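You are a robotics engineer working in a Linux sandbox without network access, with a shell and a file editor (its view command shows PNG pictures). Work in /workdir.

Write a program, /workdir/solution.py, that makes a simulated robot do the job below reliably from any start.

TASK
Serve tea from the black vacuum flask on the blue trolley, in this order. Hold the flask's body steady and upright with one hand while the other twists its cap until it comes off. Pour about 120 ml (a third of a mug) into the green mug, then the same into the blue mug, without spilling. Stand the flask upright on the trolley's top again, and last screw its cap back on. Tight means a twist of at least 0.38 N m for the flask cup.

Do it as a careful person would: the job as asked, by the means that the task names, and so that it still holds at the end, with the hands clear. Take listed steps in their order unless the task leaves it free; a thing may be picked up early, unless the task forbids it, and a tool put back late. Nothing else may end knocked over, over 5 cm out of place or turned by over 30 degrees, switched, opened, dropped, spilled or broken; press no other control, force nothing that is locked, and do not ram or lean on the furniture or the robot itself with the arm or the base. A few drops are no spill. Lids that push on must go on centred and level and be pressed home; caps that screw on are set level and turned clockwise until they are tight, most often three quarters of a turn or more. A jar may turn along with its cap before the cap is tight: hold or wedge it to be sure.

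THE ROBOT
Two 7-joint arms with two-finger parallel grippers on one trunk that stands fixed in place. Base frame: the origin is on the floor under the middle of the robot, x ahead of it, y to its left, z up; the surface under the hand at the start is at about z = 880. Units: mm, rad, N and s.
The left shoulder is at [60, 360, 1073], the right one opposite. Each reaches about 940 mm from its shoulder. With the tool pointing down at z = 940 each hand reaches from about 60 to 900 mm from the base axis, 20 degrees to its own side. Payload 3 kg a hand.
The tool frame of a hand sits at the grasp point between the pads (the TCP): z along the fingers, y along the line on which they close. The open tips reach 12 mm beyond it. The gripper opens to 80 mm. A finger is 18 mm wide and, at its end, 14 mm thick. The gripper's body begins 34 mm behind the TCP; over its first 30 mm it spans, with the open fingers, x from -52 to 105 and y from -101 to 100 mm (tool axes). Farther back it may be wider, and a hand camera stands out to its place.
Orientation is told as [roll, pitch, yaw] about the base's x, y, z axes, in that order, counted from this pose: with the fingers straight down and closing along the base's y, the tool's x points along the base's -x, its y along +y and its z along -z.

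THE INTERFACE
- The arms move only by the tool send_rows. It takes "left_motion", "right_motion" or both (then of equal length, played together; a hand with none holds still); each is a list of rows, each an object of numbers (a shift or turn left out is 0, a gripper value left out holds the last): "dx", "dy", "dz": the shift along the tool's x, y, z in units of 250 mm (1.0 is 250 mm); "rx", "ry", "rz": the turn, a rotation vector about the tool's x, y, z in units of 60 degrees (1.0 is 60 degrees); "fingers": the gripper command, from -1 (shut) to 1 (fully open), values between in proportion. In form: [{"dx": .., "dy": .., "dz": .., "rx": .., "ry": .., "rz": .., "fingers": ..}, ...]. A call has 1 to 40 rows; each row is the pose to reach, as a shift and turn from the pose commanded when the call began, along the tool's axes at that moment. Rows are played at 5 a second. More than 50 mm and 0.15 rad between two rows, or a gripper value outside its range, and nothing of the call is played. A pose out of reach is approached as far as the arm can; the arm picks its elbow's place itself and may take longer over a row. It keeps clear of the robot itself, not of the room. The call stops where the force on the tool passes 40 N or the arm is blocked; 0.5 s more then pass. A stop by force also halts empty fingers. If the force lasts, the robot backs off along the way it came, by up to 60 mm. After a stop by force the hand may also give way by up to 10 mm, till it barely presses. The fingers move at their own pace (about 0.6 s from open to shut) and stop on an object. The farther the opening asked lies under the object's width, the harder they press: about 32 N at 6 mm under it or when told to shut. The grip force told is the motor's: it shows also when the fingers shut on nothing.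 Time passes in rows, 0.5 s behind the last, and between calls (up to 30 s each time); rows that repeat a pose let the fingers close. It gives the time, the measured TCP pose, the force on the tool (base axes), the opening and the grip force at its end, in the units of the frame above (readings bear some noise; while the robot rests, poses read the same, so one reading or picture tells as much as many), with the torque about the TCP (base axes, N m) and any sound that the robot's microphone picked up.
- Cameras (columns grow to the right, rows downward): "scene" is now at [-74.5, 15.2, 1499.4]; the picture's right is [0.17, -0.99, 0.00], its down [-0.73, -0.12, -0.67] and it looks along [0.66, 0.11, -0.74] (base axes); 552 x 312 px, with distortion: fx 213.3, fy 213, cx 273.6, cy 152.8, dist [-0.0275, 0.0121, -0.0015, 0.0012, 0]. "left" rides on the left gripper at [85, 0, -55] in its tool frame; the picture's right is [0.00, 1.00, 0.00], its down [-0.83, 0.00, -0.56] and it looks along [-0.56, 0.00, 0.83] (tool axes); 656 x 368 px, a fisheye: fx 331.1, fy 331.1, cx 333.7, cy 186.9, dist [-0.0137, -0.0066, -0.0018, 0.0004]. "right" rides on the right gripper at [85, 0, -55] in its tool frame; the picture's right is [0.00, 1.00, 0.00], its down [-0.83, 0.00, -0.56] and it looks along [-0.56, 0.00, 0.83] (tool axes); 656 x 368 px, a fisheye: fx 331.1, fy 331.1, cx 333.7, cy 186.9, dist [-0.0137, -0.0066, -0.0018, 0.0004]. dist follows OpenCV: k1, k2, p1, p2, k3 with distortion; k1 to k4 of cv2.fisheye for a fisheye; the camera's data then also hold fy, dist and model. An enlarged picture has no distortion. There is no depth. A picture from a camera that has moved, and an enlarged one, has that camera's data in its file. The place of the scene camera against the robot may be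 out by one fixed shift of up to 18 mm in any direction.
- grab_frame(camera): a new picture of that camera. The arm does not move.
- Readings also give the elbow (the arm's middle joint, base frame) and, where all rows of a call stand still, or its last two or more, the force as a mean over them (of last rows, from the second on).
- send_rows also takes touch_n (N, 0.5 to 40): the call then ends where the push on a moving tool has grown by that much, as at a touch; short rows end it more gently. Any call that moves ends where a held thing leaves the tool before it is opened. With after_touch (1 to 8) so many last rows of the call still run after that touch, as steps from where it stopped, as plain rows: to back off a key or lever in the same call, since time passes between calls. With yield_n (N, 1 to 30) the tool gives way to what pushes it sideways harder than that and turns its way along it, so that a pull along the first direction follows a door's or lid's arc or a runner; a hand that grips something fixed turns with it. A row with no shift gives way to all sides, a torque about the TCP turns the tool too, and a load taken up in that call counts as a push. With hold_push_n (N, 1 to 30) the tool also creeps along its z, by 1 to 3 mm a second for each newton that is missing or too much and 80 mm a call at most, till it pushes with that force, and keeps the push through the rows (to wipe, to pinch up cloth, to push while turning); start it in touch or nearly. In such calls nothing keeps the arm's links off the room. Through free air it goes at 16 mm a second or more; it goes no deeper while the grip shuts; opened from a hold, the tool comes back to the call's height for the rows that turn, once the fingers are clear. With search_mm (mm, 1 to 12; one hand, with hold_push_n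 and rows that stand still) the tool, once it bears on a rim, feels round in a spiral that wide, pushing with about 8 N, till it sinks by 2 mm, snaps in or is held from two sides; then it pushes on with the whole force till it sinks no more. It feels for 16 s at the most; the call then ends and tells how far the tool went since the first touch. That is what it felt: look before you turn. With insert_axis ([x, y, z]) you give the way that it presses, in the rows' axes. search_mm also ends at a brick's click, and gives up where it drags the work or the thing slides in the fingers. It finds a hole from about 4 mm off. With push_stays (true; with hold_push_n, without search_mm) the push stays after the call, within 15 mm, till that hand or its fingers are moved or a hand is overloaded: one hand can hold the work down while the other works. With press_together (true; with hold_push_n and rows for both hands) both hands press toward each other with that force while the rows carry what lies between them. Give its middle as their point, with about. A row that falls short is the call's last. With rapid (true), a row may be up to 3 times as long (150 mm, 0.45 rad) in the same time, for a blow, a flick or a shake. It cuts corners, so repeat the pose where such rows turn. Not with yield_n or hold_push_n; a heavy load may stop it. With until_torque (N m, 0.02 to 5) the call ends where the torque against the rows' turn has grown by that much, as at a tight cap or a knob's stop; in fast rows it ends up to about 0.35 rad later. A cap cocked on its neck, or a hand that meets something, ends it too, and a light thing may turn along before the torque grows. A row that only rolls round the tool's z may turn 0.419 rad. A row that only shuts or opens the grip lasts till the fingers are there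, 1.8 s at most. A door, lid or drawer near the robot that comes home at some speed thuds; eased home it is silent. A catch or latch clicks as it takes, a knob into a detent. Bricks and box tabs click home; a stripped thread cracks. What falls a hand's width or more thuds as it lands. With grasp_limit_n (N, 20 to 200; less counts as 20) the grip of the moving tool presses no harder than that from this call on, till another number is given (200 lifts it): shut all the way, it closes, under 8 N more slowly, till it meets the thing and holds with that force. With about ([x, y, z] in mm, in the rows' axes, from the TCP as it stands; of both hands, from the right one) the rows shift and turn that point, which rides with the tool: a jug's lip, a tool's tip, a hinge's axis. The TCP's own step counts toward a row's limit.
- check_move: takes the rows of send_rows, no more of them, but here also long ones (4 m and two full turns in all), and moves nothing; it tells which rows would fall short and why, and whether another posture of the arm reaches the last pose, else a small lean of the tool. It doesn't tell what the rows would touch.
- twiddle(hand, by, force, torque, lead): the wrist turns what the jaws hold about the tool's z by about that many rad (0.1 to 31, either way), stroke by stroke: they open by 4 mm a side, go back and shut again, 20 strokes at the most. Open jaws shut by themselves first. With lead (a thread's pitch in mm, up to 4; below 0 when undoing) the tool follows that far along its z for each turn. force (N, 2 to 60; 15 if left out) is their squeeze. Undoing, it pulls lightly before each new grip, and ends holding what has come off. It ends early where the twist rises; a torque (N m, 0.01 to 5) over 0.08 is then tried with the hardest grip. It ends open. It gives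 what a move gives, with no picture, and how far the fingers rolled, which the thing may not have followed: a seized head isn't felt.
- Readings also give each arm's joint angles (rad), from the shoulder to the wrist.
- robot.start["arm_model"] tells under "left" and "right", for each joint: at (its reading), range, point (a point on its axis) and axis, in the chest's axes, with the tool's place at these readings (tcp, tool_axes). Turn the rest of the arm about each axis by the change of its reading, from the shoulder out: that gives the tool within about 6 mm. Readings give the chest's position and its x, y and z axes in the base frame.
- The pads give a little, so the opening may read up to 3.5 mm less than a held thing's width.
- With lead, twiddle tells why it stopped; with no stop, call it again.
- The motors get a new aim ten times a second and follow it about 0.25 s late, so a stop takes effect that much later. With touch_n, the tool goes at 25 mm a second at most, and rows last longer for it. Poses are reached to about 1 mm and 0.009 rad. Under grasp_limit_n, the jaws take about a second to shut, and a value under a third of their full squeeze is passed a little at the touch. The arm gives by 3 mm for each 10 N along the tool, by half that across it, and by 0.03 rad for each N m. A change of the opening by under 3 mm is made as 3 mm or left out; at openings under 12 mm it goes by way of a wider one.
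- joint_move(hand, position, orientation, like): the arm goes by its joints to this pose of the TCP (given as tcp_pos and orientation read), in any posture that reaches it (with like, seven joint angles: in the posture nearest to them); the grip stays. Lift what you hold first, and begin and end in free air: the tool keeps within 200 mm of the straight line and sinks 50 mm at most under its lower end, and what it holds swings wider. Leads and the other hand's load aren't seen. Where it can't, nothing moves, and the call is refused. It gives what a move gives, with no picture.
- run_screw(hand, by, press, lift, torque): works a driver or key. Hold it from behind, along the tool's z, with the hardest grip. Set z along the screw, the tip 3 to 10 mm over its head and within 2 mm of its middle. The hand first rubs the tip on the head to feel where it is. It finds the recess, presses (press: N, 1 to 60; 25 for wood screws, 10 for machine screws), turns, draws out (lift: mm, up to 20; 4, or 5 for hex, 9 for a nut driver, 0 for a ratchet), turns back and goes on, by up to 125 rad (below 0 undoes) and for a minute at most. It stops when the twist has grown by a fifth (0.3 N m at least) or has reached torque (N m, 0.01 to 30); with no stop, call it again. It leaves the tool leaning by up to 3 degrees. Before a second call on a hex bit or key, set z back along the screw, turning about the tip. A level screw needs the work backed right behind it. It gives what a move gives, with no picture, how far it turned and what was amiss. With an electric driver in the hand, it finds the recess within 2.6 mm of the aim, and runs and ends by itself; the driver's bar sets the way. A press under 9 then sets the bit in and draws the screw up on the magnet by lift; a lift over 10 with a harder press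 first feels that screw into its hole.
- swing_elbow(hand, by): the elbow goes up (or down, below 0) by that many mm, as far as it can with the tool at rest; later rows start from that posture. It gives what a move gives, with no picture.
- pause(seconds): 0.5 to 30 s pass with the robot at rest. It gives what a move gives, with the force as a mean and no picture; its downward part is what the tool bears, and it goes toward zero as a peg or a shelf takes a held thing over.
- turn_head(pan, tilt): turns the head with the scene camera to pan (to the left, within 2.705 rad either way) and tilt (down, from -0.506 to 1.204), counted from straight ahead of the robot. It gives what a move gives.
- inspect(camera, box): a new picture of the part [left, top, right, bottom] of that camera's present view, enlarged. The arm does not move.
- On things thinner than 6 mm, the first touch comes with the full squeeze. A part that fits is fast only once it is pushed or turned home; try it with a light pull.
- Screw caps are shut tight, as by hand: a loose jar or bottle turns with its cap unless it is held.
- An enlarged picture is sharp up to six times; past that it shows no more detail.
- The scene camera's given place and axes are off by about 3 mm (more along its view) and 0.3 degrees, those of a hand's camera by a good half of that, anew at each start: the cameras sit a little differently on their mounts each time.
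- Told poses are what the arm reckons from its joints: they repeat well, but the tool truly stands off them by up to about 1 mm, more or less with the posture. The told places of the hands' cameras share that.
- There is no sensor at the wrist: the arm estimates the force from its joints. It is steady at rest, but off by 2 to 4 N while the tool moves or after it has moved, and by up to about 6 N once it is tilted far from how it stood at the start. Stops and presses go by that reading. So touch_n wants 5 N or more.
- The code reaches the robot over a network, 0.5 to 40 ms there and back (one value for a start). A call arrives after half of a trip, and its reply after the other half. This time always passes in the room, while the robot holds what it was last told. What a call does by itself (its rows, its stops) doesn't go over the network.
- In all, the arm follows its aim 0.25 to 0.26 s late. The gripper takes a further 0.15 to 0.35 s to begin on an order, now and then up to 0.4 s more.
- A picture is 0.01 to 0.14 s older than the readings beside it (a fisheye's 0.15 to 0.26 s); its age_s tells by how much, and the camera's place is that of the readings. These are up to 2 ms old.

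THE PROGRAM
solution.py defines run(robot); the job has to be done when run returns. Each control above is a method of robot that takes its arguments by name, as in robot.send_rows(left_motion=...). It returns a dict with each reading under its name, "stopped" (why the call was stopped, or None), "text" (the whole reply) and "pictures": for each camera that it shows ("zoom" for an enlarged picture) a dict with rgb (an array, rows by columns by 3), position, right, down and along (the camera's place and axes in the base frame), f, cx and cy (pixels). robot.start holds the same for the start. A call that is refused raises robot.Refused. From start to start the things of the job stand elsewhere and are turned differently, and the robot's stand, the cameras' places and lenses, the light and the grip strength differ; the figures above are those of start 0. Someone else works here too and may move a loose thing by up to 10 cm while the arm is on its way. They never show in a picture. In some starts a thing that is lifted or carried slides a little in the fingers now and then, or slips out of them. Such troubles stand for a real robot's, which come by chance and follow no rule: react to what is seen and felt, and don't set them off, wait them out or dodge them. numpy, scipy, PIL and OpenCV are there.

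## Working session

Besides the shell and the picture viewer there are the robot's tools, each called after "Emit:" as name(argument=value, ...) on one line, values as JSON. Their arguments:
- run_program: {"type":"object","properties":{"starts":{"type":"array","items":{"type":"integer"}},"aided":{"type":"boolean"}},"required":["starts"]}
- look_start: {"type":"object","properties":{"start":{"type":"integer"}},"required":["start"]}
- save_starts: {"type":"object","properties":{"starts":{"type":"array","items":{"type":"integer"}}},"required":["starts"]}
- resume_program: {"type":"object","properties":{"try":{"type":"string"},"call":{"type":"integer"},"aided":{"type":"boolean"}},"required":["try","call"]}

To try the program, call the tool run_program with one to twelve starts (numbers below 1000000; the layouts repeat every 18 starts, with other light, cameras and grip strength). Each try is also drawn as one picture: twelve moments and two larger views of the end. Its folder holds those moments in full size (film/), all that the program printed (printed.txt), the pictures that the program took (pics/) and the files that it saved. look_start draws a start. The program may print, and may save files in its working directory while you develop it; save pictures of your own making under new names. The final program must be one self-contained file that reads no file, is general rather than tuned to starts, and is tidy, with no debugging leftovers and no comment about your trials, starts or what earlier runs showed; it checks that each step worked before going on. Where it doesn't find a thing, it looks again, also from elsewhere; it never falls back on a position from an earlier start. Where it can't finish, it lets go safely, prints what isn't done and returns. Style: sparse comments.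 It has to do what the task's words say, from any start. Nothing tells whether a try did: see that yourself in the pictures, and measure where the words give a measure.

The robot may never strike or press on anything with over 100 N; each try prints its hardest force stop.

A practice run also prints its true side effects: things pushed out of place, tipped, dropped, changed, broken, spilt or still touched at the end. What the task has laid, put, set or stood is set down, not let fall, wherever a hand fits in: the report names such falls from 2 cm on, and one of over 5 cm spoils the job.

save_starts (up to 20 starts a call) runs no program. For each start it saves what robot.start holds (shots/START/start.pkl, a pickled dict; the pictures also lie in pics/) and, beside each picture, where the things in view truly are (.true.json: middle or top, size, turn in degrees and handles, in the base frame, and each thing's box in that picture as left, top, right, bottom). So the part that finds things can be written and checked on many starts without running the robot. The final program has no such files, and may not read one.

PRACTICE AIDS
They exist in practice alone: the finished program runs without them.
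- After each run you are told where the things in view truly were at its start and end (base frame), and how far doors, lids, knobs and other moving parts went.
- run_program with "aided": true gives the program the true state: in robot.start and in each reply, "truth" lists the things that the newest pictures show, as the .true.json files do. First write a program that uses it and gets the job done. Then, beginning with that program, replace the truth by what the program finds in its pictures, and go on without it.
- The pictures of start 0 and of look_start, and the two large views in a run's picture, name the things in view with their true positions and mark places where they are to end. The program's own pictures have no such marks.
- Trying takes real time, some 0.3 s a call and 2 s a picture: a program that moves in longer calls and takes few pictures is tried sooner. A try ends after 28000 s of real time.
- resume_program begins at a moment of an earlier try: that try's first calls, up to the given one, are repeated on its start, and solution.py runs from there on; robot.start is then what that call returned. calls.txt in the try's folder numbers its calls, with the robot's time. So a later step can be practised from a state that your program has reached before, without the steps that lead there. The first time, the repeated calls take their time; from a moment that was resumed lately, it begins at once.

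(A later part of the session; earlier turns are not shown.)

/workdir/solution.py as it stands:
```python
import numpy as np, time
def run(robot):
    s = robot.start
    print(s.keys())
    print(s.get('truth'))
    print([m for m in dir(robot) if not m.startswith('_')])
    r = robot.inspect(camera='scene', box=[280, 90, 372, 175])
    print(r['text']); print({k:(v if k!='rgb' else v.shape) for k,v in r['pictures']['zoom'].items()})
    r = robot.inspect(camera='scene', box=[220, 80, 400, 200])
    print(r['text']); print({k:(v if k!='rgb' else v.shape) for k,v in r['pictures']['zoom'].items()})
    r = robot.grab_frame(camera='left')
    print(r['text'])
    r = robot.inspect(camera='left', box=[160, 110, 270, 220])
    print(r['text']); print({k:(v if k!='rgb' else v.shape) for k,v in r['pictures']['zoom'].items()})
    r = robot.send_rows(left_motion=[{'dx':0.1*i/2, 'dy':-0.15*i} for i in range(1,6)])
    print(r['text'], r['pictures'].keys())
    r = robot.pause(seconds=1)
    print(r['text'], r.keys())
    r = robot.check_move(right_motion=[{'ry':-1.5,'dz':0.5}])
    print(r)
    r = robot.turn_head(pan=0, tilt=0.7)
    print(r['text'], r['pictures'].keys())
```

Emit:
run_program(starts=[0], aided=true)

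```text
start 0: the program ran to its end; ended at 4 s after 8 calls; force stops 0; side effects: none; picture: runs/002_start0/film.png
truly, at the start (base frame, mm): vacuum flask middle [475.0, -66.0, 1002.0], turned -3.0 degrees; enamel mug middle [492.0, 143.0, 923.0], turned -106.0 degrees; enamel mug middle [735.0, 83.0, 923.0], turned 1.0 degrees; hoist trolley top top [650.0, -20.0, 883.0], turned 90.0 degrees; flask cup middle [475.0, -66.0, 1102.0], turned -3.0 degrees
truly, at the end (base frame, mm): vacuum flask middle [475.0, -66.0, 1002.0], turned -3.0 degrees; enamel mug middle [492.0, 143.0, 923.0], turned -106.0 degrees; enamel mug middle [735.0, 83.0, 923.0], turned 1.0 degrees; hoist trolley top top [650.0, -20.0, 883.0], turned 90.0 degrees; flask cup middle [475.0, -66.0, 1102.0], turned -3.0 degrees
 -249.0, 1282.0]
right_orientation: [-0.002, 0.0, 0.0]
right_wrist_force: [-0.4, 0.6, 1.3]
right_mean force: [-0.54, 0.61, 1.32]
right_wrist_torque: [-0.05, -0.03, 0.26]
right_opening: 80.1
right_gripper_force: 0.0
right_joint angles: [0.113, -0.106, 0.096, 1.649, 0.009, 1.599, 0.209]
right_elbow: [107.0, -347.1, 1395.9]
chest position: [-0.0, -0.1, 1073.0]
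chest axes: [[1.0, 0.0, 0.0], [0.0, 1.0, 0.0], [0.0, 0.0, 1.0]]
head pan, tilt: [0.168, 0.838] dict_keys(['stopped', 'text', 't', 'left_tcp_pos', 'left_orientation', 'left_wrist_force', 'left_mean force', 'left_wrist_torque', 'left_opening', 'left_gripper_force', 'left_joint angles', 'left_elbow', 'right_tcp_pos', 'right_orientation', 'right_wrist_force', 'right_mean force', 'right_wrist_torque', 'right_opening', 'right_gripper_force', 'right_joint angles', 'right_elbow', 'chest position', 'chest axes', 'head pan, tilt', 'truth', 'pictures'])
{'stopped': None, 'text': 'every row is in reach', 'every row is in reach': '', 'truth': [{'name': 'vacuum flask', 'centre': [475.0, -66.0, 1002.0], 'size': [75.0, 75.0, 238.0], 'yaw': -3.0, 'tilt': 0, 'foot_top_z': [883.0, 1121.0]}, {'name': 'enamel mug', 'centre': [492.0, 143.0, 923.0], 'size': [118.0, 86.0, 80.0], 'yaw': -106.0, 'tilt': 0, 'foot_top_z': [883.0, 963.0], 'handles': [[476.0, 88.0, 934.0]]}, {'name': 'enamel mug', 'centre': [735.0, 83.0, 923.0], 'size': [118.0, 86.0, 80.0], 'yaw': 1.0, 'tilt': 0, 'foot_top_z': [883.0, 963.0], 'handles': [[792.0, 84.0, 934.0]]}, {'name': 'hoist trolley top', 'top': [650.0, -20.0, 883.0], 'size': [420.0, 540.0], 'yaw': 90.0}, {'name': 'flask cup', 'centre': [475.0, -66.0, 1102.0], 'size': [73.0, 71.0, 63.0], 'yaw': -3.0, 'tilt': 0, 'foot_top_z': [1070.0, 1133.0]}], 'pictures': {}}
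t: 4.4
left_tcp_pos: [490.4, 88.8, 1322.7]
left_orientation: [0.0, 0.0, 0.0]
left_wrist_force: [0.6, 0.1, -0.2]
left_wrist_torque: [0.05, 0.07, -0.05]
left_opening: 80.1
left_gripper_force: 0.1
left_joint angles: [0.239, -0.101, 0.297, 1.529, 0.03, 1.709, 0.539]
left_elbow: [100.1, 325.2, 1394.9]
right_tcp_pos: [565.7, -249.0, 1282.0]
right_orientation: [-0.002, 0.0, 0.0]
right_wrist_force: [-0.6, 0.6, 1.2]
right_wrist_torque: [-0.04, -0.04, 0.26]
right_opening: 80.1
right_gripper_force: 0.0
right_joint angles: [0.113, -0.106, 0.096, 1.649, 0.009, 1.599, 0.209]
right_elbow: [107.0, -347.1, 1395.9]
chest position: [-0.0, -0.1, 1073.0]
chest axes: [[1.0, 0.0, 0.0], [0.0, 1.0, 0.0], [0.0, 0.0, 1.0]]
head pan, tilt: [0.002, 0.702] dict_keys([])
```

```bash
cd /workdir; ls -R runs/002_start0; cat runs/002_start0/calls.txt; grep -v -E "^(left|right|chest|head)" runs/002_start0/printed.txt | cut -c1-900
```

```text
runs/002_start0:
calls.txt
film
film.png
pics
printed.txt
solution.py

runs/002_start0/film:
00_0s.png
01_0s.png
02_0s.png
03_0s.png
04_0s.png
05_0s.png
06_4s.png
07_4s.png
08_4s.png
09_4s.png
10_4s.png
11_4s.png

runs/002_start0/pics:
000_left.json
000_left.png
000_right.json
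000_right.png
000_scene.json
000_scene.png
001_zoom.json
001_zoom.png
002_zoom.json
002_zoom.png
003_left.json
003_left.png
004_zoom.json
004_zoom.png
1 0.0 s inspect
2 0.1 s inspect
3 0.1 s grab_frame
4 0.1 s inspect
5 1.7 s send_rows
6 3.2 s pause
7 3.3 s check_move
8 4.4 s turn_head
dict_keys(['stopped', 'text', 't', 'left_tcp_pos', 'left_orientation', 'left_wrist_force', 'left_wrist_torque', 'left_opening', 'left_gripper_force', 'left_joint angles', 'left_elbow', 'right_tcp_pos', 'right_orientation', 'right_wrist_force', 'right_wrist_torque', 'right_opening', 'right_gripper_force', 'right_joint angles', 'right_elbow', 'chest position', 'chest axes', 'head pan, tilt', 'truth', 'pictures', 'arm_model'])
[{'name': 'vacuum flask', 'centre': [475.0, -66.0, 1002.0], 'size': [75.0, 75.0, 238.0], 'yaw': -3.0, 'tilt': 0, 'foot_top_z': [883.0, 1121.0]}, {'name': 'enamel mug', 'centre': [492.0, 143.0, 923.0], 'size': [118.0, 86.0, 80.0], 'yaw': -106.0, 'tilt': 0, 'foot_top_z': [883.0, 963.0], 'handles': [[476.0, 88.0, 934.0]]}, {'name': 'enamel mug', 'centre': [735.0, 83.0, 923.0], 'size': [118.0, 86.0, 80.0], 'yaw': 1.0, 'tilt': 0, 'foot_top_z': [883.0, 963.0], 'handles': [[792.0, 84.0, 934.0]]}, {'name': 'hoist trolley top', 'top': [650.0, -20.0, 883.0], 'size': [420.0, 540.0], 'yaw': 90.0}, {'name': 'flask cup', 'centre': [475.0, -66.0, 1102.0], 'size': [73.0, 71.0, 63.0], 'yaw': -3.0, 'tilt': 0, 'foot_top_z': [1070.0, 1133.0]}]
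['Refused', 'start']
3.68 times; it has an f, cx and cy of its own
{'position': array([ -74.5,   15.2, 1499.4]), 'right': array([ 0.1672, -0.9859,  0.    ]), 'down': array([-0.7328, -0.1243, -0.669 ]), 'along': array([ 0.6596,  0.1119, -0.7433]), 'f': 784.3, 'cx': 82.5, 'cy': 232.0, 'age_s': 0.043, 'rgb': (315, 552, 3)}
2.60 times; it has an f, cx and cy of its own
{'position': array([ -74.5,   15.2, 1499.4]), 'right': array([ 0.1672, -0.9859,  0.    ]), 'down': array([-0.7328, -0.1243, -0.669 ]), 'along': array([ 0.6596,  0.1119, -0.7433]), 'f': 553.7, 'cx': 180.5, 'cy': 190.3, 'age_s': 0.049, 'rgb': (315, 552, 3)}
taken
4.96 times; it has an f, cx and cy of its own
{'position': array([ 467.6,  276.9, 1376.5]), 'right': array([-3.e-04,  1.e+00, -7.e-04]), 'down': array([8.277e-01, 7.000e-04, 5.613e-01]), 'along': array([ 5.613e-01, -3.000e-04, -8.277e-01]), 'f': 1642.4, 'cx': 976.5, 'cy': 452.6, 'age_s': 0.208, 'rgb': (656, 656, 3)}
t: 1.7
t: 3.2
{'stopped': None, 'text': 'every row is in reach', 'every row is in reach': '', 'truth': [{'name': 'vacuum flask', 'centre': [475.0, -66.0, 1002.0], 'size': [75.0, 75.0, 238.0], 'yaw': -3.0, 'tilt': 0, 'foot_top_z': [883.0, 1121.0]}, {'name': 'enamel mug', 'centre': [492.0, 143.0, 923.0], 'size': [118.0, 86.0, 80.0], 'yaw': -106.0, 'tilt': 0, 'foot_top_z': [883.0, 963.0], 'handles': [[476.0, 88.0, 934.0]]}, {'name': 'enamel mug', 'centre': [735.0, 83.0, 923.0], 'size': [118.0, 86.0, 80.0], 'yaw': 1.0, 'tilt': 0, 'foot_top_z': [883.0, 963.0], 'handles': [[792.0, 84.0, 934.0]]}, {'name': 'hoist trolley top', 'top': [650.0, -20.0, 883.0], 'size': [420.0, 540.0], 'yaw': 90.0}, {'name': 'flask cup', 'centre': [475.0, -66.0, 1102.0], 'size': [73.0, 71.0, 63.0], 'yaw': -3.0, 'tilt': 0, 'foot_top_z': [1070.0, 1133.0]}], 'pictures': {}}
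t: 4.4
```

View /workdir/runs/002_start0/pics/002_zoom.png

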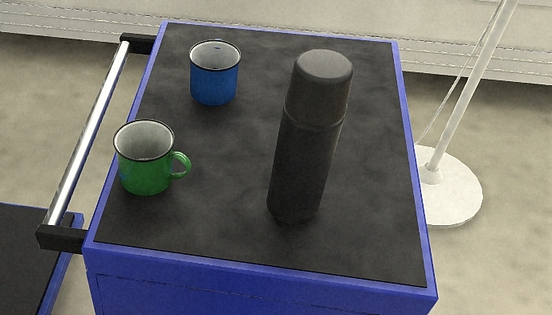

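View /workdir/runs/002_start0/pics/004_zoom.png

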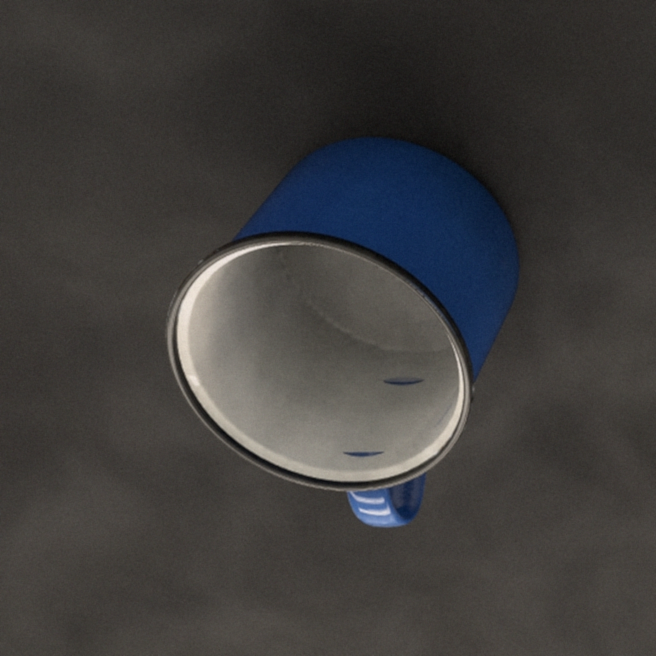

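View /workdir/runs/002_start0/film.png

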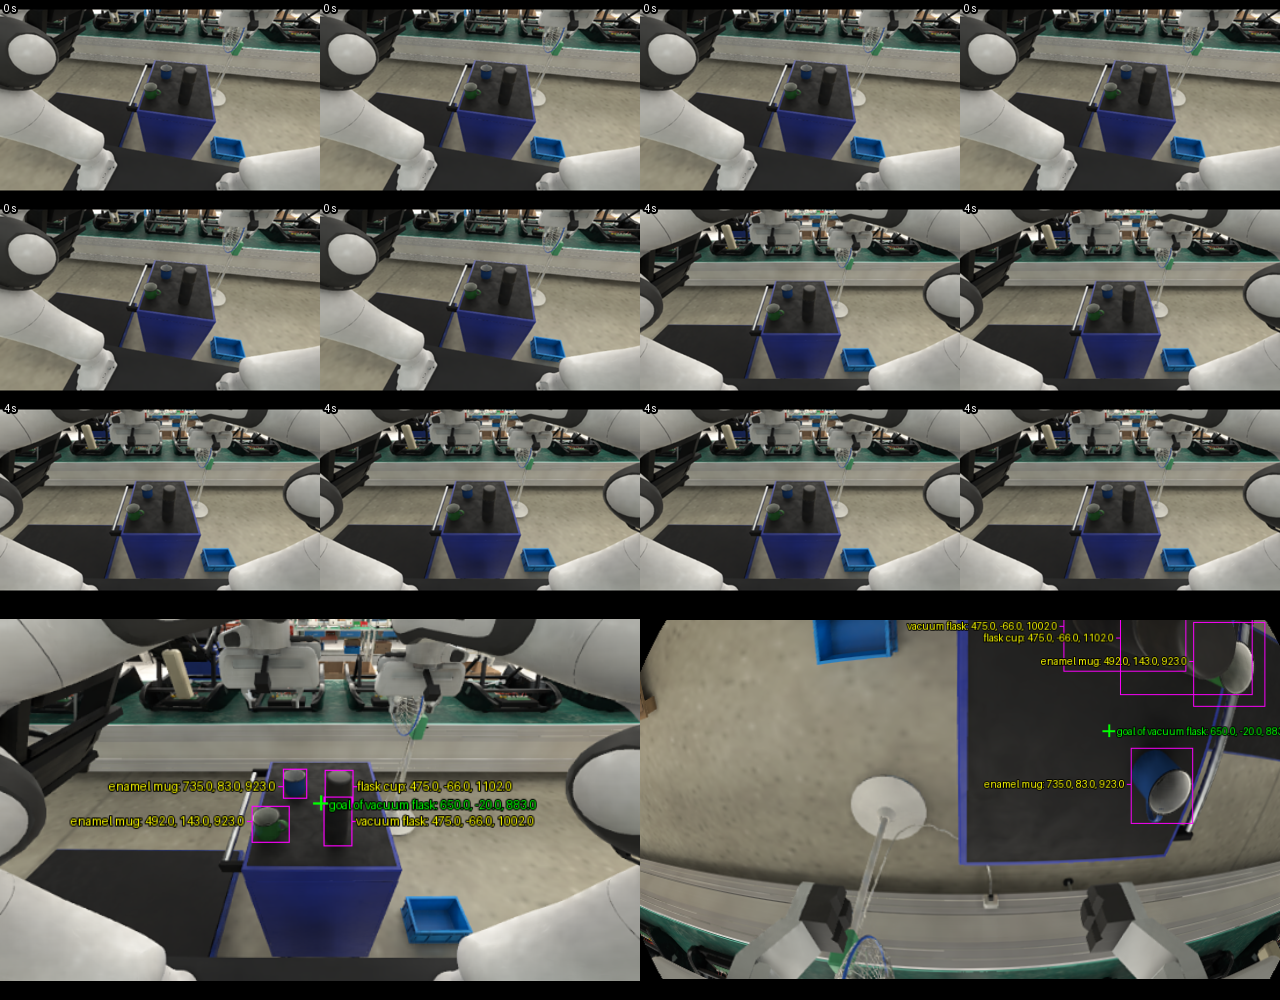

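```bash
mkdir -p /workdir/dev; cd /workdir/dev; cat > kin.py <<'EOF'
import numpy as np
from scipy.spatial.transform import Rotation

UP = np.array([0.0, 0.0, 1.0])
HOME_AXES = np.diag([-1.0, 1.0, -1.0])


def unit(v):
    v = np.asarray(v, float)
    return v / np.linalg.norm(v)


def heading(angle):
    return np.array([np.cos(angle), np.sin(angle), 0.0])


def spin(axis, angle):
    x, y, z = axis
    k = np.array([[0, -z, y], [z, 0, -x], [-y, x, 0]])
    return np.eye(3) + np.sin(angle) * k + (1 - np.cos(angle)) * (k @ k)


def rotvec(R):
    return Rotation.from_matrix(R).as_rotvec()


def from_rpy(rpy):
    return Rotation.from_euler("xyz", rpy).as_matrix() @ HOME_AXES


class Arm:
    def __init__(self, start, hand):
        m = start["arm_model"][hand]
        chest = np.array(start["chest position"])
        self.q0 = np.array(m["at"])
        self.low, self.high = np.array(m["range"]).T
        self.points = np.array(m["point"]) + chest
        self.axes = np.array([unit(a) for a in m["axis"]])
        self.tcp = np.array(m["tcp"]) + chest
        self.tool = Rotation.from_matrix(np.array(m["tool_axes"]).T).as_matrix()

    def fk(self, q):
        R, t = np.eye(3), np.zeros(3)
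        points, axes = np.empty((7, 3)), np.empty((7, 3))
        for i in range(7):
            points[i], axes[i] = R @ self.points[i] + t, R @ self.axes[i]
            R = R @ spin(self.axes[i], q[i] - self.q0[i])
            t = points[i] - R @ self.points[i]
        return R @ self.tcp + t, R @ self.tool, points, axes

    def margin(self, q):
        return float(np.min(np.minimum(q - self.low, self.high - q)))

    def ik(self, p, R, q, steps=40):
        q = np.array(q, float)
        mid, half = (self.low + self.high) / 2, (self.high - self.low) / 2
        for n in range(steps):
            at, Rq, points, axes = self.fk(q)
            err = np.r_[(p - at) / 300, rotvec(R @ Rq.T)]
            size = np.linalg.norm(err)
            if size < 2e-3 and n > 1:
                return q
            J = np.vstack([np.cross(axes, at - points).T / 300, axes.T])
            inv = J.T @ np.linalg.inv(J @ J.T + 1e-3 * np.eye(6))
            away = -0.15 * ((q - mid) / half) ** 5 * (n < steps // 3)
            dq = inv @ err + away - inv @ (J @ away)
            q = np.clip(q + dq * min(1, 0.4 / (np.abs(dq).max() + 1e-9)), self.low, self.high)
        return None
EOF
cat > t1.py <<'EOF'
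import pickle, json, time
from kin import *
np.set_printoptions(precision=2, suppress=True, linewidth=200)
s=pickle.load(open('../shots/0/start.pkl','rb'))
A=Arm(s,'right')
def side(psi, up=1):
    z=heading(psi); x=UP*up
    return np.c_[x,np.cross(z,x),z]
def follow(q,p1,R1,n=12):
    p0,R0,_,_=A.fk(q); rv=rotvec(R1@R0.T)
    for k in range(1,n+1):
        q=A.ik(p0+(p1-p0)*k/n, Rotation.from_rotvec(rv*k/n).as_matrix()@R0,q)
        if q is None: return None
    return q
for f in [(475,-66),(337,-176),(350,-212),(623,-39),(538,-232),(377,-89)]:
  for up in (1,-1):
    for psi in (30,50,70,90,110):
        R=side(np.radians(psi),up); p=np.array([*f,990.])
        q=follow(A.q0,np.array([450,-300,1150.]),side(np.radians(90),up))
        if q is not None: q=follow(q,p-R[:,2]*90,R)
        q1=None if q is None else follow(q,p,R,3)
        if q1 is None: print(f,up,psi,None); continue
        print(f,up,psi,q1,'m %.2f %.2f'%(A.margin(q),A.margin(q1)),'elbow',A.fk(q1)[2][3].round(),'wrist',A.fk(q1)[2][5].round())
EOF
time python3 t1.py
```

```text
(475, -66) 1 30 None
(475, -66) 1 50 [ 0.32 -0.03  0.17  2.75  2.73  1.18  0.17] m 0.03 0.13 elbow [ 123. -324. 1391.] wrist [ 330. -215. 1077.]
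(475, -66) 1 70 [0.2  0.04 0.14 2.66 2.2  1.29 0.35] m 0.22 0.38 elbow [ 152. -330. 1385.] wrist [ 376. -250. 1073.]
(475, -66) 1 90 [0.15 0.17 0.08 2.49 1.77 1.45 0.47] m 0.51 0.54 elbow [ 192. -334. 1371.] wrist [ 435. -273. 1068.]
(475, -66) 1 110 [0.14 0.32 0.04 2.27 1.43 1.64 0.55] m 0.85 0.77 elbow [ 235. -331. 1347.] wrist [ 502. -276. 1065.]
(475, -66) -1 30 None
(475, -66) -1 50 [ 1.19 -0.04 -0.71  2.74  2.72  1.16 -2.99] m 0.06 0.14 elbow [ 128. -334. 1391.] wrist [ 332. -216. 1077.]
(475, -66) -1 70 [ 1.27  0.07 -0.93  2.66  2.23  1.34 -2.76] m 0.23 0.37 elbow [ 144. -312. 1385.] wrist [ 374. -249. 1072.]
(475, -66) -1 90 [ 1.22  0.3  -1.    2.5   1.9   1.68 -2.62] m 0.51 0.53 elbow [ 173. -256. 1361.] wrist [ 431. -273. 1066.]
(475, -66) -1 110 [ 1.05  0.5  -0.92  2.26  1.65  1.99 -2.6 ] m 0.87 0.77 elbow [ 214. -223. 1326.] wrist [ 503. -276. 1065.]
(337, -176) 1 30 None
(337, -176) 1 50 None
(337, -176) 1 70 None
(337, -176) 1 90 [-0.02 -0.17 -0.08  2.94  1.48  1.59  0.38] m 0.18 0.10 elbow [  87. -367. 1398.] wrist [ 305. -383. 1072.]
(337, -176) 1 110 [ 0.02  0.01 -0.08  2.71  1.19  1.74  0.39] m 0.48 0.32 elbow [ 145. -366. 1388.] wrist [ 376. -382. 1071.]
(337, -176) -1 30 None
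(337, -176) -1 50 None
(337, -176) -1 70 None
(337, -176) -1 90 [ 0.97 -0.37 -1.1   2.95  1.35  1.3  -2.73] m 0.15 0.09 elbow [  76. -467. 1381.] wrist [ 301. -383. 1071.]
(337, -176) -1 110 [ 1.5  -0.33 -1.58  2.74  1.04  1.47 -2.64] m 0.44 0.30 elbow [ 135. -469. 1372.] wrist [ 368. -385. 1067.]
(350, -212) 1 30 None
(350, -212) 1 50 None
(350, -212) 1 70 None
(350, -212) 1 90 [-0.08 -0.12 -0.15  2.88  1.36  1.64  0.38] m 0.26 0.16 elbow [ 101. -376. 1397.] wrist [ 317. -419. 1072.]
(350, -212) 1 110 [-0.03  0.05 -0.14  2.66  1.09  1.79  0.38] m 0.56 0.38 elbow [ 157. -375. 1385.] wrist [ 390. -418. 1072.]
(350, -212) -1 30 None
(350, -212) -1 50 None
(350, -212) -1 70 None
(350, -212) -1 90 [ 0.95 -0.34 -1.21  2.89  1.23  1.37 -2.7 ] m 0.24 0.14 elbow [  77. -469. 1380.] wrist [ 312. -419. 1069.]
(350, -212) -1 110 [ 1.47 -0.43 -1.67  2.7   0.89  1.45 -2.58] m 0.51 0.34 elbow [ 128. -506. 1357.] wrist [ 376. -423. 1064.]
(623, -39) 1 30 None
(623, -39) 1 50 [0.22 0.3  0.19 2.27 2.59 1.04 0.24] m 0.36 0.27 elbow [ 223. -307. 1351.] wrist [ 474. -184. 1075.]
(623, -39) 1 70 [0.18 0.37 0.13 2.17 2.11 1.19 0.48] m 0.69 0.75 elbow [ 245. -315. 1338.] wrist [ 514. -220. 1068.]
(623, -39) 1 90 [0.16 0.49 0.07 1.99 1.72 1.41 0.64] m 1.00 1.05 elbow [ 278. -320. 1313.] wrist [ 570. -246. 1060.]
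(623, -39) 1 110 [0.15 0.66 0.04 1.71 1.43 1.67 0.77] m 1.01 1.07 elbow [ 316. -318. 1271.] wrist [ 636. -254. 1053.]
(623, -39) -1 30 None
(623, -39) -1 50 [ 1.18  0.4  -0.77  2.3   2.7   1.18 -2.66] m 0.30 0.17 elbow [ 181. -219. 1341.] wrist [ 459. -171. 1068.]
(623, -39) -1 70 [ 1.08  0.51 -0.82  2.21  2.32  1.47 -2.49] m 0.66 0.54 elbow [ 209. -209. 1321.] wrist [ 502. -215. 1060.]
(623, -39) -1 90 [ 0.92  0.65 -0.8   2.01  2.04  1.77 -2.4 ] m 0.92 0.82 elbow [ 251. -206. 1289.] wrist [ 564. -246. 1055.]
(623, -39) -1 110 [ 0.75  0.81 -0.72  1.71  1.82  2.03 -2.36] m 0.83 0.92 elbow [ 296. -216. 1246.] wrist [ 635. -255. 1052.]
(538, -232) 1 30 [ 0.16 -0.07 -0.03  2.79  2.71  1.18  0.17] m 0.00 0.15 elbow [ 121. -353. 1394.] wrist [ 351. -323. 1077.]
(538, -232) 1 50 [ 0.02  0.02 -0.05  2.7   2.19  1.31  0.35] m 0.19 0.34 elbow [ 147. -363. 1388.] wrist [ 382. -371. 1073.]
(538, -232) 1 70 [-0.03  0.14 -0.11  2.53  1.76  1.49  0.46] m 0.48 0.51 elbow [ 186. -373. 1374.] wrist [ 430. -413. 1069.]
(538, -232) 1 90 [-0.05  0.3  -0.14  2.3   1.44  1.7   0.53] m 0.82 0.73 elbow [ 230. -380. 1351.] wrist [ 493. -439. 1066.]
(538, -232) 1 110 [-0.04  0.46 -0.13  2.04  1.18  1.91  0.57] m 1.07 1.00 elbow [ 273. -380. 1320.] wrist [ 564. -443. 1064.]
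(538, -232) -1 30 [ 1.   -0.1  -0.89  2.78  2.69  1.15 -3.03] m 0.03 0.17 elbow [ 125. -378. 1393.] wrist [ 354. -327. 1078.]
(538, -232) -1 50 [ 1.19  0.04 -1.22  2.7   2.2   1.34 -2.78] m 0.21 0.34 elbow [ 147. -350. 1387.] wrist [ 381. -370. 1072.]
(538, -232) -1 70 [ 1.72 -0.53 -1.83  2.52  1.52  1.03 -2.71] m 0.47 0.52 elbow [ 165. -524. 1336.] wrist [ 432. -414. 1070.]
(538, -232) -1 90 [ 1.8  -0.76 -1.9   2.35  0.98  1.09 -2.42] m 0.77 0.69 elbow [ 189. -574. 1283.] wrist [ 480. -439. 1056.]
(538, -232) -1 110 [ 1.93 -0.95 -1.97  2.11  0.59  1.33 -2.2 ] m 0.78 0.78 elbow [ 228. -590. 1232.] wrist [ 542. -451. 1042.]
(377, -89) 1 30 None
(377, -89) 1 50 None
(377, -89) 1 70 None
(377, -89) 1 90 [ 0.14 -0.05  0.08  2.8   1.78  1.49  0.39] m 0.22 0.24 elbow [ 123. -344. 1393.] wrist [ 343. -296. 1071.]
(377, -89) 1 110 [0.14 0.11 0.04 2.58 1.42 1.64 0.45] m 0.54 0.45 elbow [ 174. -341. 1378.] wrist [ 412. -297. 1069.]
(377, -89) -1 30 None
(377, -89) -1 50 None
(377, -89) -1 70 None
(377, -89) -1 90 [ 1.25 -0.1  -1.03  2.79  1.74  1.41 -2.76] m 0.22 0.24 elbow [ 130. -373. 1392.] wrist [ 345. -296. 1072.]
(377, -89) -1 110 [ 1.27  0.24 -1.1   2.58  1.51  1.83 -2.71] m 0.56 0.46 elbow [ 162. -277. 1372.] wrist [ 413. -296. 1070.]
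real	0m1.471s
user	0m1.526s
sys	0m0.056s
```

```bash
cd /workdir/dev; cat > mot.py <<'EOF'


def blend(a, b, s):
    turn = Rotation.from_rotvec(s * rotvec(b[1] @ a[1].T)).as_matrix()
    return a[0] + s * (b[0] - a[0]), turn @ a[1]


def steps(a, b, mm=40.0, rad=0.12):
    n = max(np.linalg.norm(b[0] - a[0]) / mm, np.linalg.norm(rotvec(b[1] @ a[1].T)) / rad)
    n = max(1, int(np.ceil(n)))
    return [blend(a, b, k / n) for k in range(1, n + 1)]


def as_row(base, pose):
    shift = base[1].T @ (pose[0] - base[0]) / 250
    turn = rotvec(base[1].T @ pose[1]) / np.radians(60)
    return dict(zip(("dx", "dy", "dz", "rx", "ry", "rz"), map(float, (*shift, *turn))))


def side_axes(azimuth):
    z = heading(azimuth)
    return np.c_[UP, np.cross(z, UP), z]


def down_axes(azimuth):
    x = heading(azimuth)
    return np.c_[x, np.cross(-UP, x), -UP]


class Body:
    def __init__(self, robot):
        self.robot = robot
        self.now = robot.start

    def call(self, name, **args):
        reply = getattr(self.robot, name)(**args)
        if "left_tcp_pos" in reply:
            self.now = reply
        return reply

    def read(self, hand, key):
        return np.array(self.now[f"{hand}_{key}"], float)

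    def pose(self, hand):
        return self.read(hand, "tcp_pos"), from_rpy(self.read(hand, "orientation"))

    def play(self, hand, poses, fingers=None, **args):
        for k in range(0, len(poses), 40):
            base = self.pose(hand)
            rows = [as_row(base, p) for p in poses[k:k + 40]]
            if fingers is not None:
                rows[0]["fingers"] = fingers
            reply = self.call("send_rows", **{f"{hand}_motion": rows}, **args)
            if reply["stopped"]:
                break
        return reply

    def go(self, hand, p, R=None, mm=40.0, rad=0.12, **args):
        here = self.pose(hand)
        return self.play(hand, steps(here, (np.array(p, float), here[1] if R is None else R), mm, rad), **args)

    def grip(self, hand, value, **args):
        return self.call("send_rows", **{f"{hand}_motion": [{"fingers": value}] * 2}, **args)
EOF
cat > dbg.py <<'EOF'

np.set_printoptions(precision=2, suppress=True, linewidth=200)
def brief(b, tag, reply=None, hands=('left','right')):
    n = b.now
    print(f"[{tag}] t={n['t']}", (reply or {}).get('stopped') or '')
    if reply is not None:
        extra = [l for l in reply['text'].split('\n') if not l.startswith(('left_','right_','chest','head','t:'))]
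        if extra: print('    text:', ' | '.join(extra))
    for h in hands:
        p, R = b.pose(h)
        print('   ', h, p, 'x', R[:,0], 'z', R[:,2], 'F', n.get(h+'_mean force', n[h+'_wrist_force']), 'T', n[h+'_wrist_torque'], 'open', n[h+'_opening'], n[h+'_gripper_force'], 'q', np.array(n[h+'_joint angles']))
def truth(b, show=False):
    r = b.robot.grab_frame(camera='scene')
    T = r['truth']
    if show:
        for t in T:
            if 'flask' in t['name'] or show == 2: print('      T', {k: v for k, v in t.items() if k not in ('size',)})
    return T
def named(T, n):
    return [t for t in T if t['name'] == n]
EOF
cat > e1.py <<'EOF'

def run(robot):
    b = Body(robot)
    T = robot.start['truth']
    f = np.array(named(T, 'vacuum flask')[0]['centre'])
    b.call('turn_head', pan=-0.1, tilt=0.7)
    R = side_axes(np.radians(85)); z = R[:,2]
    g = np.array([f[0], f[1], 990.])
    brief(b, 'pre', b.go('right', g - 150*z + 160*UP, R))
    b.call('grab_frame', camera='right')
    brief(b, 'pre2', b.go('right', g - 110*z, R))
    b.call('grab_frame', camera='right')
    brief(b, 'pre3', b.go('right', g - 60*z, R))
    b.call('grab_frame', camera='right')
    brief(b, 'in', b.go('right', g - 5.5*z, R, mm=8))
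    b.call('grab_frame', camera='right')
    truth(b, True)
    brief(b, 'grip', b.grip('right', -1))
    truth(b, True)
    L = down_axes(np.radians(150))
    c = np.array([f[0], f[1], 1112.])
    brief(b, 'over', b.go('left', c + 110*UP, L))
    b.call('grab_frame', camera='left')
    brief(b, 'over', b.go('left', c + 45*UP, L))
    b.call('grab_frame', camera='left')
    brief(b, 'down', b.go('left', c, L, mm=8))
    b.call('grab_frame', camera='left')
    truth(b, True)
    brief(b, 'grip', b.grip('left', -1))
    truth(b, True)
    for k in range(8):
        r = b.call('send_rows', left_motion=[{'rz': -0.1*i} for i in range(1,3)])
        brief(b, 'turn', r)
        truth(b, True)
EOF
cat kin.py mot.py dbg.py e1.py > ../solution.py
```

```text
(no output)
```

Emit:
run_program(starts=[0], aided=true)

```text
start 0: the program ran to its end; ended at 26 s after 37 calls; force stops 0; side effects: hoist flask is still touched; hoist flask/cap is still touched; picture: runs/003_start0/film.png
truly, at the start (base frame, mm): vacuum flask middle [475.0, -66.0, 1002.0], turned -3.0 degrees; enamel mug middle [492.0, 143.0, 923.0], turned -106.0 degrees; enamel mug middle [735.0, 83.0, 923.0], turned 1.0 degrees; hoist trolley top top [650.0, -20.0, 883.0], turned 90.0 degrees; flask cup middle [475.0, -66.0, 1102.0], turned -3.0 degrees
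truly, at the end (base frame, mm): vacuum flask middle [476.0, -66.0, 1002.0], turned -2.0 degrees; enamel mug middle [492.0, 143.0, 923.0], turned -106.0 degrees; enamel mug middle [735.0, 83.0, 923.0], turned 1.0 degrees; hoist trolley top top [650.0, -20.0, 883.0], turned 90.0 degrees; flask cup middle [476.0, -65.0, 1103.0], turned 93.0 degrees
 [0.0, -2.4, 3.6] T [-0.03, 0.21, -0.15] open 70.8 31.8 q [ 0.45  0.12  0.36  1.81 -0.04  1.21  1.34]
    right [474.9 -71.3 991.1] x [-0.  0.  1.] z [ 0.09  1.   -0.  ] F [-3.7, 2.8, 2.9] T [-0.14, -0.08, 0.15] open 72.8 32.2 q [0.17 0.13 0.07 2.54 1.86 1.42 0.45]
      T {'name': 'vacuum flask', 'centre': [476.0, -66.0, 1002.0], 'yaw': -2.0, 'tilt': 0, 'foot_top_z': [883.0, 1122.0]}
      T {'name': 'flask cup', 'centre': [477.0, -65.0, 1102.0], 'yaw': 57.0, 'tilt': 0, 'foot_top_z': [1071.0, 1134.0]}
[turn] t=24.4 
    text: left joints allow a turn about the tool's z of: [5.236, -0.524]
    left [ 475.5  -66.4 1113.2] x [-0.75 -0.67  0.  ] z [ 0.  0. -1.] F [0.2, -0.9, 4.4] T [-0.01, 0.16, -0.22] open 70.8 31.8 q [ 0.46  0.12  0.35  1.81 -0.04  1.21  1.56]
    right [474.8 -71.3 991.1] x [-0.  0.  1.] z [ 0.09  1.   -0.  ] F [-3.8, 3.0, 2.7] T [0.04, -0.12, 0.2] open 72.8 32.1 q [0.17 0.13 0.07 2.55 1.86 1.42 0.45]
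      T {'name': 'vacuum flask', 'centre': [476.0, -66.0, 1002.0], 'yaw': -2.0, 'tilt': 0, 'foot_top_z': [883.0, 1122.0]}
      T {'name': 'flask cup', 'centre': [477.0, -65.0, 1103.0], 'yaw': 69.0, 'tilt': 0, 'foot_top_z': [1071.0, 1134.0]}
[turn] t=25.3 
    text: left joints allow a turn about the tool's z of: [5.411, -0.175]
    left [ 475.2  -65.9 1113.2] x [-0.59 -0.81  0.  ] z [-0. -0. -1.] F [0.4, -1.6, 3.0] T [-0.08, 0.04, -0.13] open 70.8 32.0 q [ 0.47  0.12  0.34  1.81 -0.04  1.21  1.76]
    right [474.7 -71.1 991.1] x [0. 0. 1.] z [ 0.09  1.   -0.  ] F [-4.7, 3.6, 3.0] T [-0.09, -0.19, 0.17] open 72.8 31.8 q [0.17 0.13 0.07 2.54 1.86 1.42 0.44]
      T {'name': 'vacuum flask', 'centre': [476.0, -66.0, 1002.0], 'yaw': -2.0, 'tilt': 0, 'foot_top_z': [883.0, 1122.0]}
      T {'name': 'flask cup', 'centre': [476.0, -65.0, 1103.0], 'yaw': 81.0, 'tilt': 0, 'foot_top_z': [1071.0, 1135.0]}
[turn] t=26.3 
    text: left joints allow a turn about the tool's z of: [5.585, 0.0]
    left [ 475.3  -65.9 1113.3] x [-0.41 -0.91  0.  ] z [-0. -0. -1.] F [1.8, -2.7, 2.8] T [0.06, 0.17, -0.17] open 70.8 32.0 q [ 0.48  0.12  0.33  1.81 -0.04  1.21  1.97]
    right [474.6 -71.  991.1] x [0. 0. 1.] z [ 0.09  1.   -0.  ] F [-5.1, 3.8, 3.1] T [-0.07, -0.18, 0.19] open 72.8 32.1 q [0.17 0.13 0.07 2.55 1.86 1.42 0.44]
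      T {'name': 'vacuum flask', 'centre': [476.0, -66.0, 1002.0], 'yaw': -2.0, 'tilt': 0, 'foot_top_z': [883.0, 1122.0]}
      T {'name': 'flask cup', 'centre': [476.0, -65.0, 1103.0], 'yaw': 93.0, 'tilt': 0, 'foot_top_z': [1071.0, 1135.0]}
```

```bash
cd /workdir; head -62 runs/003_start0/printed.txt | cut -c1-220; cat > dev/sheet.py <<'EOF'
import sys, glob
from PIL import Image, ImageDraw
out, cols, w = sys.argv[1], int(sys.argv[2]), int(sys.argv[3])
fs = sys.argv[4:]
ims = [Image.open(f).convert('RGB') for f in fs]
ims = [i.resize((w, int(i.height*w/i.width)), Image.LANCZOS) for i in ims]
h = max(i.height for i in ims)
W = Image.new('RGB', (w*cols, h*((len(ims)+cols-1)//cols)))
for k,(i,f) in enumerate(zip(ims,fs)):
    ImageDraw.Draw(i).text((3,3), '/'.join(f.split('/')[-3:]).replace('pics/','').replace('.png',''), fill=(255,255,0))
    W.paste(i, ((k%cols)*w, (k//cols)*h))
W.save(out)
EOF
ls runs/003_start0/pics/*.png | tr '\n' ' '; python3 dev/sheet.py pics/s.png 3 500 $(ls runs/003_start0/pics/*_{right,left}.png | grep -v 000_) $(ls runs/003_start0/pics/*scene.png | tail -1)
```

```text
[pre] t=5.3 
    text: right joints allow a turn about the tool's z of: [1.222, -4.363]
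    left [ 552.9  276.2 1322.7] x [-1.  0.  0.] z [ 0.  0. -1.] F [1.1, 0.0, 0.2] T [0.14, 0.11, -0.13] open 80.1 0.0 q [ 0.08 -0.12  0.08  1.56  0.01  1.71  0.16]
    right [ 462.  -215.8 1150.1] x [ 0. -0.  1.] z [0.09 1.   0.  ] F [-1.1, 2.7, 3.3] T [0.03, -0.1, 0.22] open 80.1 0.1 q [-0.03 -0.32 -0.13  2.61  1.5   1.6   0.85]
[pre2] t=6.9 
    text: right joints allow a turn about the tool's z of: [1.571, -4.014]
    left [ 552.6  276.3 1322.9] x [-1.  0.  0.] z [ 0.  0. -1.] F [0.9, 0.2, -0.3] T [0.02, 0.08, -0.11] open 80.1 0.0 q [ 0.08 -0.12  0.08  1.56  0.01  1.71  0.16]
    right [ 465.5 -174.8  989.8] x [-0.  0.  1.] z [ 0.09  1.   -0.  ] F [-0.2, 0.7, 4.0] T [-0.34, -0.09, 0.34] open 80.1 0.1 q [ 0.03  0.09 -0.08  2.6   1.61  1.57  0.44]
[pre3] t=7.9 
    text: right joints allow a turn about the tool's z of: [1.571, -4.014]
    left [ 552.8  276.1 1322.7] x [-1.  0.  0.] z [ 0.  0. -1.] F [0.6, 0.1, -0.7] T [0.02, 0.02, -0.03] open 80.1 0.0 q [ 0.08 -0.12  0.08  1.56  0.01  1.71  0.16]
    right [ 469.7 -126.   989.7] x [-0.  0.  1.] z [ 0.08  1.   -0.  ] F [0.6, 2.9, 2.7] T [-0.06, -0.11, 0.22] open 80.1 0.0 q [ 0.1   0.1  -0.01  2.59  1.73  1.5   0.45]
[in] t=9.9 
    text: right joints allow a turn about the tool's z of: [1.571, -4.014]
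    left [ 552.8  276.2 1322.7] x [-1.  0.  0.] z [ 0.  0. -1.] F [0.3, 0.3, -0.5] T [-0.01, 0.0, -0.06] open 80.1 0.0 q [ 0.08 -0.12  0.08  1.56  0.01  1.71  0.16]
    right [475.  -72.  990.7] x [-0.  0.  1.] z [ 0.09  1.   -0.  ] F [-0.9, 1.4, 1.7] T [-0.13, -0.21, 0.15] open 80.1 0.0 q [0.17 0.13 0.07 2.55 1.86 1.42 0.44]
      T {'name': 'vacuum flask', 'centre': [475.0, -66.0, 1002.0], 'yaw': -3.0, 'tilt': 0, 'foot_top_z': [883.0, 1121.0]}
      T {'name': 'flask cup', 'centre': [475.0, -66.0, 1102.0], 'yaw': -3.0, 'tilt': 0, 'foot_top_z': [1070.0, 1133.0]}
[grip] t=11.3 
    text: right joints allow a turn about the tool's z of: [1.571, -4.014]
    left [ 552.9  276.2 1322.7] x [-1.  0.  0.] z [ 0.  0. -1.] F [0.51, 0.4, -0.48] T [-0.03, 0.02, -0.07] open 80.1 0.1 q [ 0.08 -0.12  0.08  1.56  0.01  1.71  0.16]
    right [474.5 -71.6 991. ] x [0. 0. 1.] z [ 0.09  1.   -0.  ] F [-2.12, 0.83, 1.78] T [-0.08, -0.38, 0.25] open 73.1 31.6 q [0.17 0.13 0.07 2.55 1.86 1.42 0.44]
      T {'name': 'vacuum flask', 'centre': [476.0, -66.0, 1002.0], 'yaw': -3.0, 'tilt': 0, 'foot_top_z': [883.0, 1121.0]}
      T {'name': 'flask cup', 'centre': [476.0, -66.0, 1102.0], 'yaw': -3.0, 'tilt': 0, 'foot_top_z': [1070.0, 1133.0]}
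[over] t=13.9 
    text: left joints allow a turn about the tool's z of: [4.014, -1.745]
    left [ 475.2  -65.8 1221.7] x [-0.87  0.5   0.  ] z [-0.  0. -1.] F [-0.7, 0.0, 0.2] T [0.01, 0.08, -0.01] open 80.1 0.0 q [ 0.41  0.12  0.43  1.54 -0.05  1.49  0.31]
    right [474.8 -71.6 991.1] x [-0.  0.  1.] z [ 0.09  1.   -0.  ] F [-3.6, 3.2, 3.0] T [-0.09, -0.05, -0.05] open 73.1 32.5 q [0.17 0.13 0.07 2.55 1.86 1.42 0.44]
[over] t=14.8 
    text: left joints allow a turn about the tool's z of: [4.014, -1.745]
    left [ 474.8  -66.4 1157.2] x [-0.87  0.5   0.  ] z [-0. -0. -1.] F [-0.1, -1.1, 1.5] T [0.16, -0.03, -0.06] open 80.1 0.1 q [ 0.4   0.11  0.42  1.72 -0.04  1.32  0.31]
    right [474.8 -71.6 991.1] x [-0.  0.  1.] z [ 0.09  1.   -0.  ] F [-3.5, 2.8, 3.2] T [-0.16, 0.01, 0.02] open 73.1 32.0 q [0.17 0.13 0.07 2.55 1.86 1.42 0.44]
[down] t=16.6 
    text: left joints allow a turn about the tool's z of: [4.014, -1.745]
    left [ 475.1  -65.6 1111.9] x [-0.86  0.5   0.  ] z [-0. -0. -1.] F [0.6, -1.1, 2.7] T [0.25, 0.06, 0.04] open 80.1 0.1 q [ 0.4   0.13  0.42  1.82 -0.05  1.21  0.3 ]
    right [474.9 -71.6 991.1] x [-0.  0.  1.] z [ 0.09  1.   -0.  ] F [-2.5, 3.3, 2.9] T [-0.09, -0.03, 0.16] open 73.1 32.1 q [0.17 0.13 0.07 2.55 1.86 1.42 0.44]
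      T {'name': 'vacuum flask', 'centre': [476.0, -66.0, 1002.0], 'yaw': -3.0, 'tilt': 0, 'foot_top_z': [883.0, 1122.0]}
      T {'name': 'flask cup', 'centre': [477.0, -66.0, 1102.0], 'yaw': -3.0, 'tilt': 0, 'foot_top_z': [1070.0, 1134.0]}
[grip] t=18.5 
    text: left joints allow a turn about the tool's z of: [4.014, -1.745]
    left [ 475.2  -65.5 1112.3] x [-0.86  0.51 -0.  ] z [ 0. -0. -1.] F [0.94, -0.89, 2.61] T [0.12, 0.05, 0.08] open 70.8 32.7 q [ 0.4   0.12  0.42  1.82 -0.05  1.21  0.3 ]
    right [474.8 -71.8 991. ] x [-0.  0.  1.] z [ 0.09  1.   -0.  ] F [-2.79, 2.76, 3.04] T [0.12, -0.06, 0.12] open 73.1 32.0 q [0.17 0.13 0.07 2.55 1.86 1.42 0.44]
      T {'name': 'vacuum flask', 'centre': [476.0, -66.0, 1002.0], 'yaw': -3.0, 'tilt': 0, 'foot_top_z': [883.0, 1121.0]}
      T {'name': 'flask cup', 'centre': [477.0, -66.0, 1102.0], 'yaw': -3.0, 'tilt': 0, 'foot_top_z': [1070.0, 1133.0]}
[turn] t=19.5 
    text: left joints allow a turn about the tool's z of: [4.189, -1.571]
    left [ 474.9  -66.  1112.4] x [-0.94  0.33 -0.  ] z [ 0. -0. -1.] F [0.1, -2.1, 1.3] T [0.15, -0.02, -0.74] open 70.8 31.8 q [ 0.41  0.12  0.41  1.82 -0.05  1.21  0.49]
    right [474.9 -72.1 991. ] x [-0. -0.  1.] z [0.07 1.   0.  ] F [-2.3, 1.0, 3.1] T [-0.18, -0.02, 0.64] open 72.8 32.0 q [0.17 0.13 0.06 2.54 1.84 1.43 0.45]
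      T {'name': 'vacuum flask', 'centre': [476.0, -67.0, 1002.0], 'yaw': -1.0, 'tilt': 0, 'foot_top_z': [883.0, 1121.0]}
      T {'name': 'flask cup', 'centre': [477.0, -67.0, 1102.0], 'yaw': 8.0, 'tilt': 0, 'foot_top_z': [1070.0, 1133.0]}
[turn] t=20.5 
    text: left joints allow a turn about the tool's z of: [4.363, -1.222]
    left [ 475.7  -66.3 1112.7] x [-0.99  0.12  0.  ] z [-0. -0. -1.] F [-0.2, -0.2, 0.1] T [0.08, 0.26, -0.28] open 70.8 32.3 q [ 0.42  0.13  0.4   1.81 -0.05  1.21  0.71]
    right [475.5 -72.  991.1] x [ 0. -0.  1.] z [0.09 1.   0.  ] F [-2.4, 0.7, 2.4] T [-0.08, 0.04, 0.19] open 72.8 32.0 q [0.17 0.13 0.06 2.54 1.85 1.42 0.45]
      T {'name': 'vacuum flask', 'centre': [476.0, -67.0, 1002.0], 'yaw': -2.0, 'tilt': 0, 'foot_top_z': [883.0, 1122.0]}
      T {'name': 'flask cup', 'centre': [477.0, -66.0, 1102.0], 'yaw': 21.0, 'tilt': 0, 'foot_top_z': [1070.0, 1134.0]}
[turn] t=21.4 
    text: left joints allow a turn about the tool's z of: [4.538, -1.047]
    left [ 475.2  -66.  1112.8] x [-1.  -0.1  0. ] z [ 0. -0. -1.] F [0.1, -1.5, 3.3] T [0.09, 0.07, -0.19] open 70.8 31.7 q [ 0.43  0.12  0.39  1.81 -0.05  1.21  0.93]
    right [475.3 -71.6 991.1] x [-0.  0.  1.] z [ 0.09  1.   -0.  ] F [-4.1, 2.2, 2.1] T [-0.06, -0.06, 0.06] open 72.8 32.4 q [0.17 0.13 0.07 2.55 1.86 1.42 0.45]
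      T {'name': 'vacuum flask', 'centre': [476.0, -66.0, 1002.0], 'yaw': -2.0, 'tilt': 0, 'foot_top_z': [883.0, 1122.0]}
      T {'name': 'flask cup', 'centre': [477.0, -66.0, 1102.0], 'yaw': 33.0, 'tilt': 0, 'foot_top_z': [1070.0, 1134.0]}
runs/003_start0/pics/000_left.png runs/003_start0/pics/000_right.png runs/003_start0/pics/000_scene.png runs/003_start0/pics/004_right.png runs/003_start0/pics/006_right.png runs/003_start0/pics/008_right.png runs/003_start0/pics/010_right.png runs/003_start0/pics/011_scene.png runs/003_start0/pics/013_scene.png runs/003_start0/pics/015_left.png runs/003_start0/pics/017_left.png runs/003_start0/pics/020_left.png runs/003_start0/pics/021_scene.png runs/003_start0/pics/023_scene.png runs/003_start0/pics/025_scene.png runs/003_start0/pics/027_scene.png runs/003_start0/pics/029_scene.png runs/003_start0/pics/031_scene.png runs/003_start0/pics/033_scene.png runs/003_start0/pics/035_scene.png runs/003_start0/pics/037_scene.png runs/003_start0/pics/039_scene.png 
```

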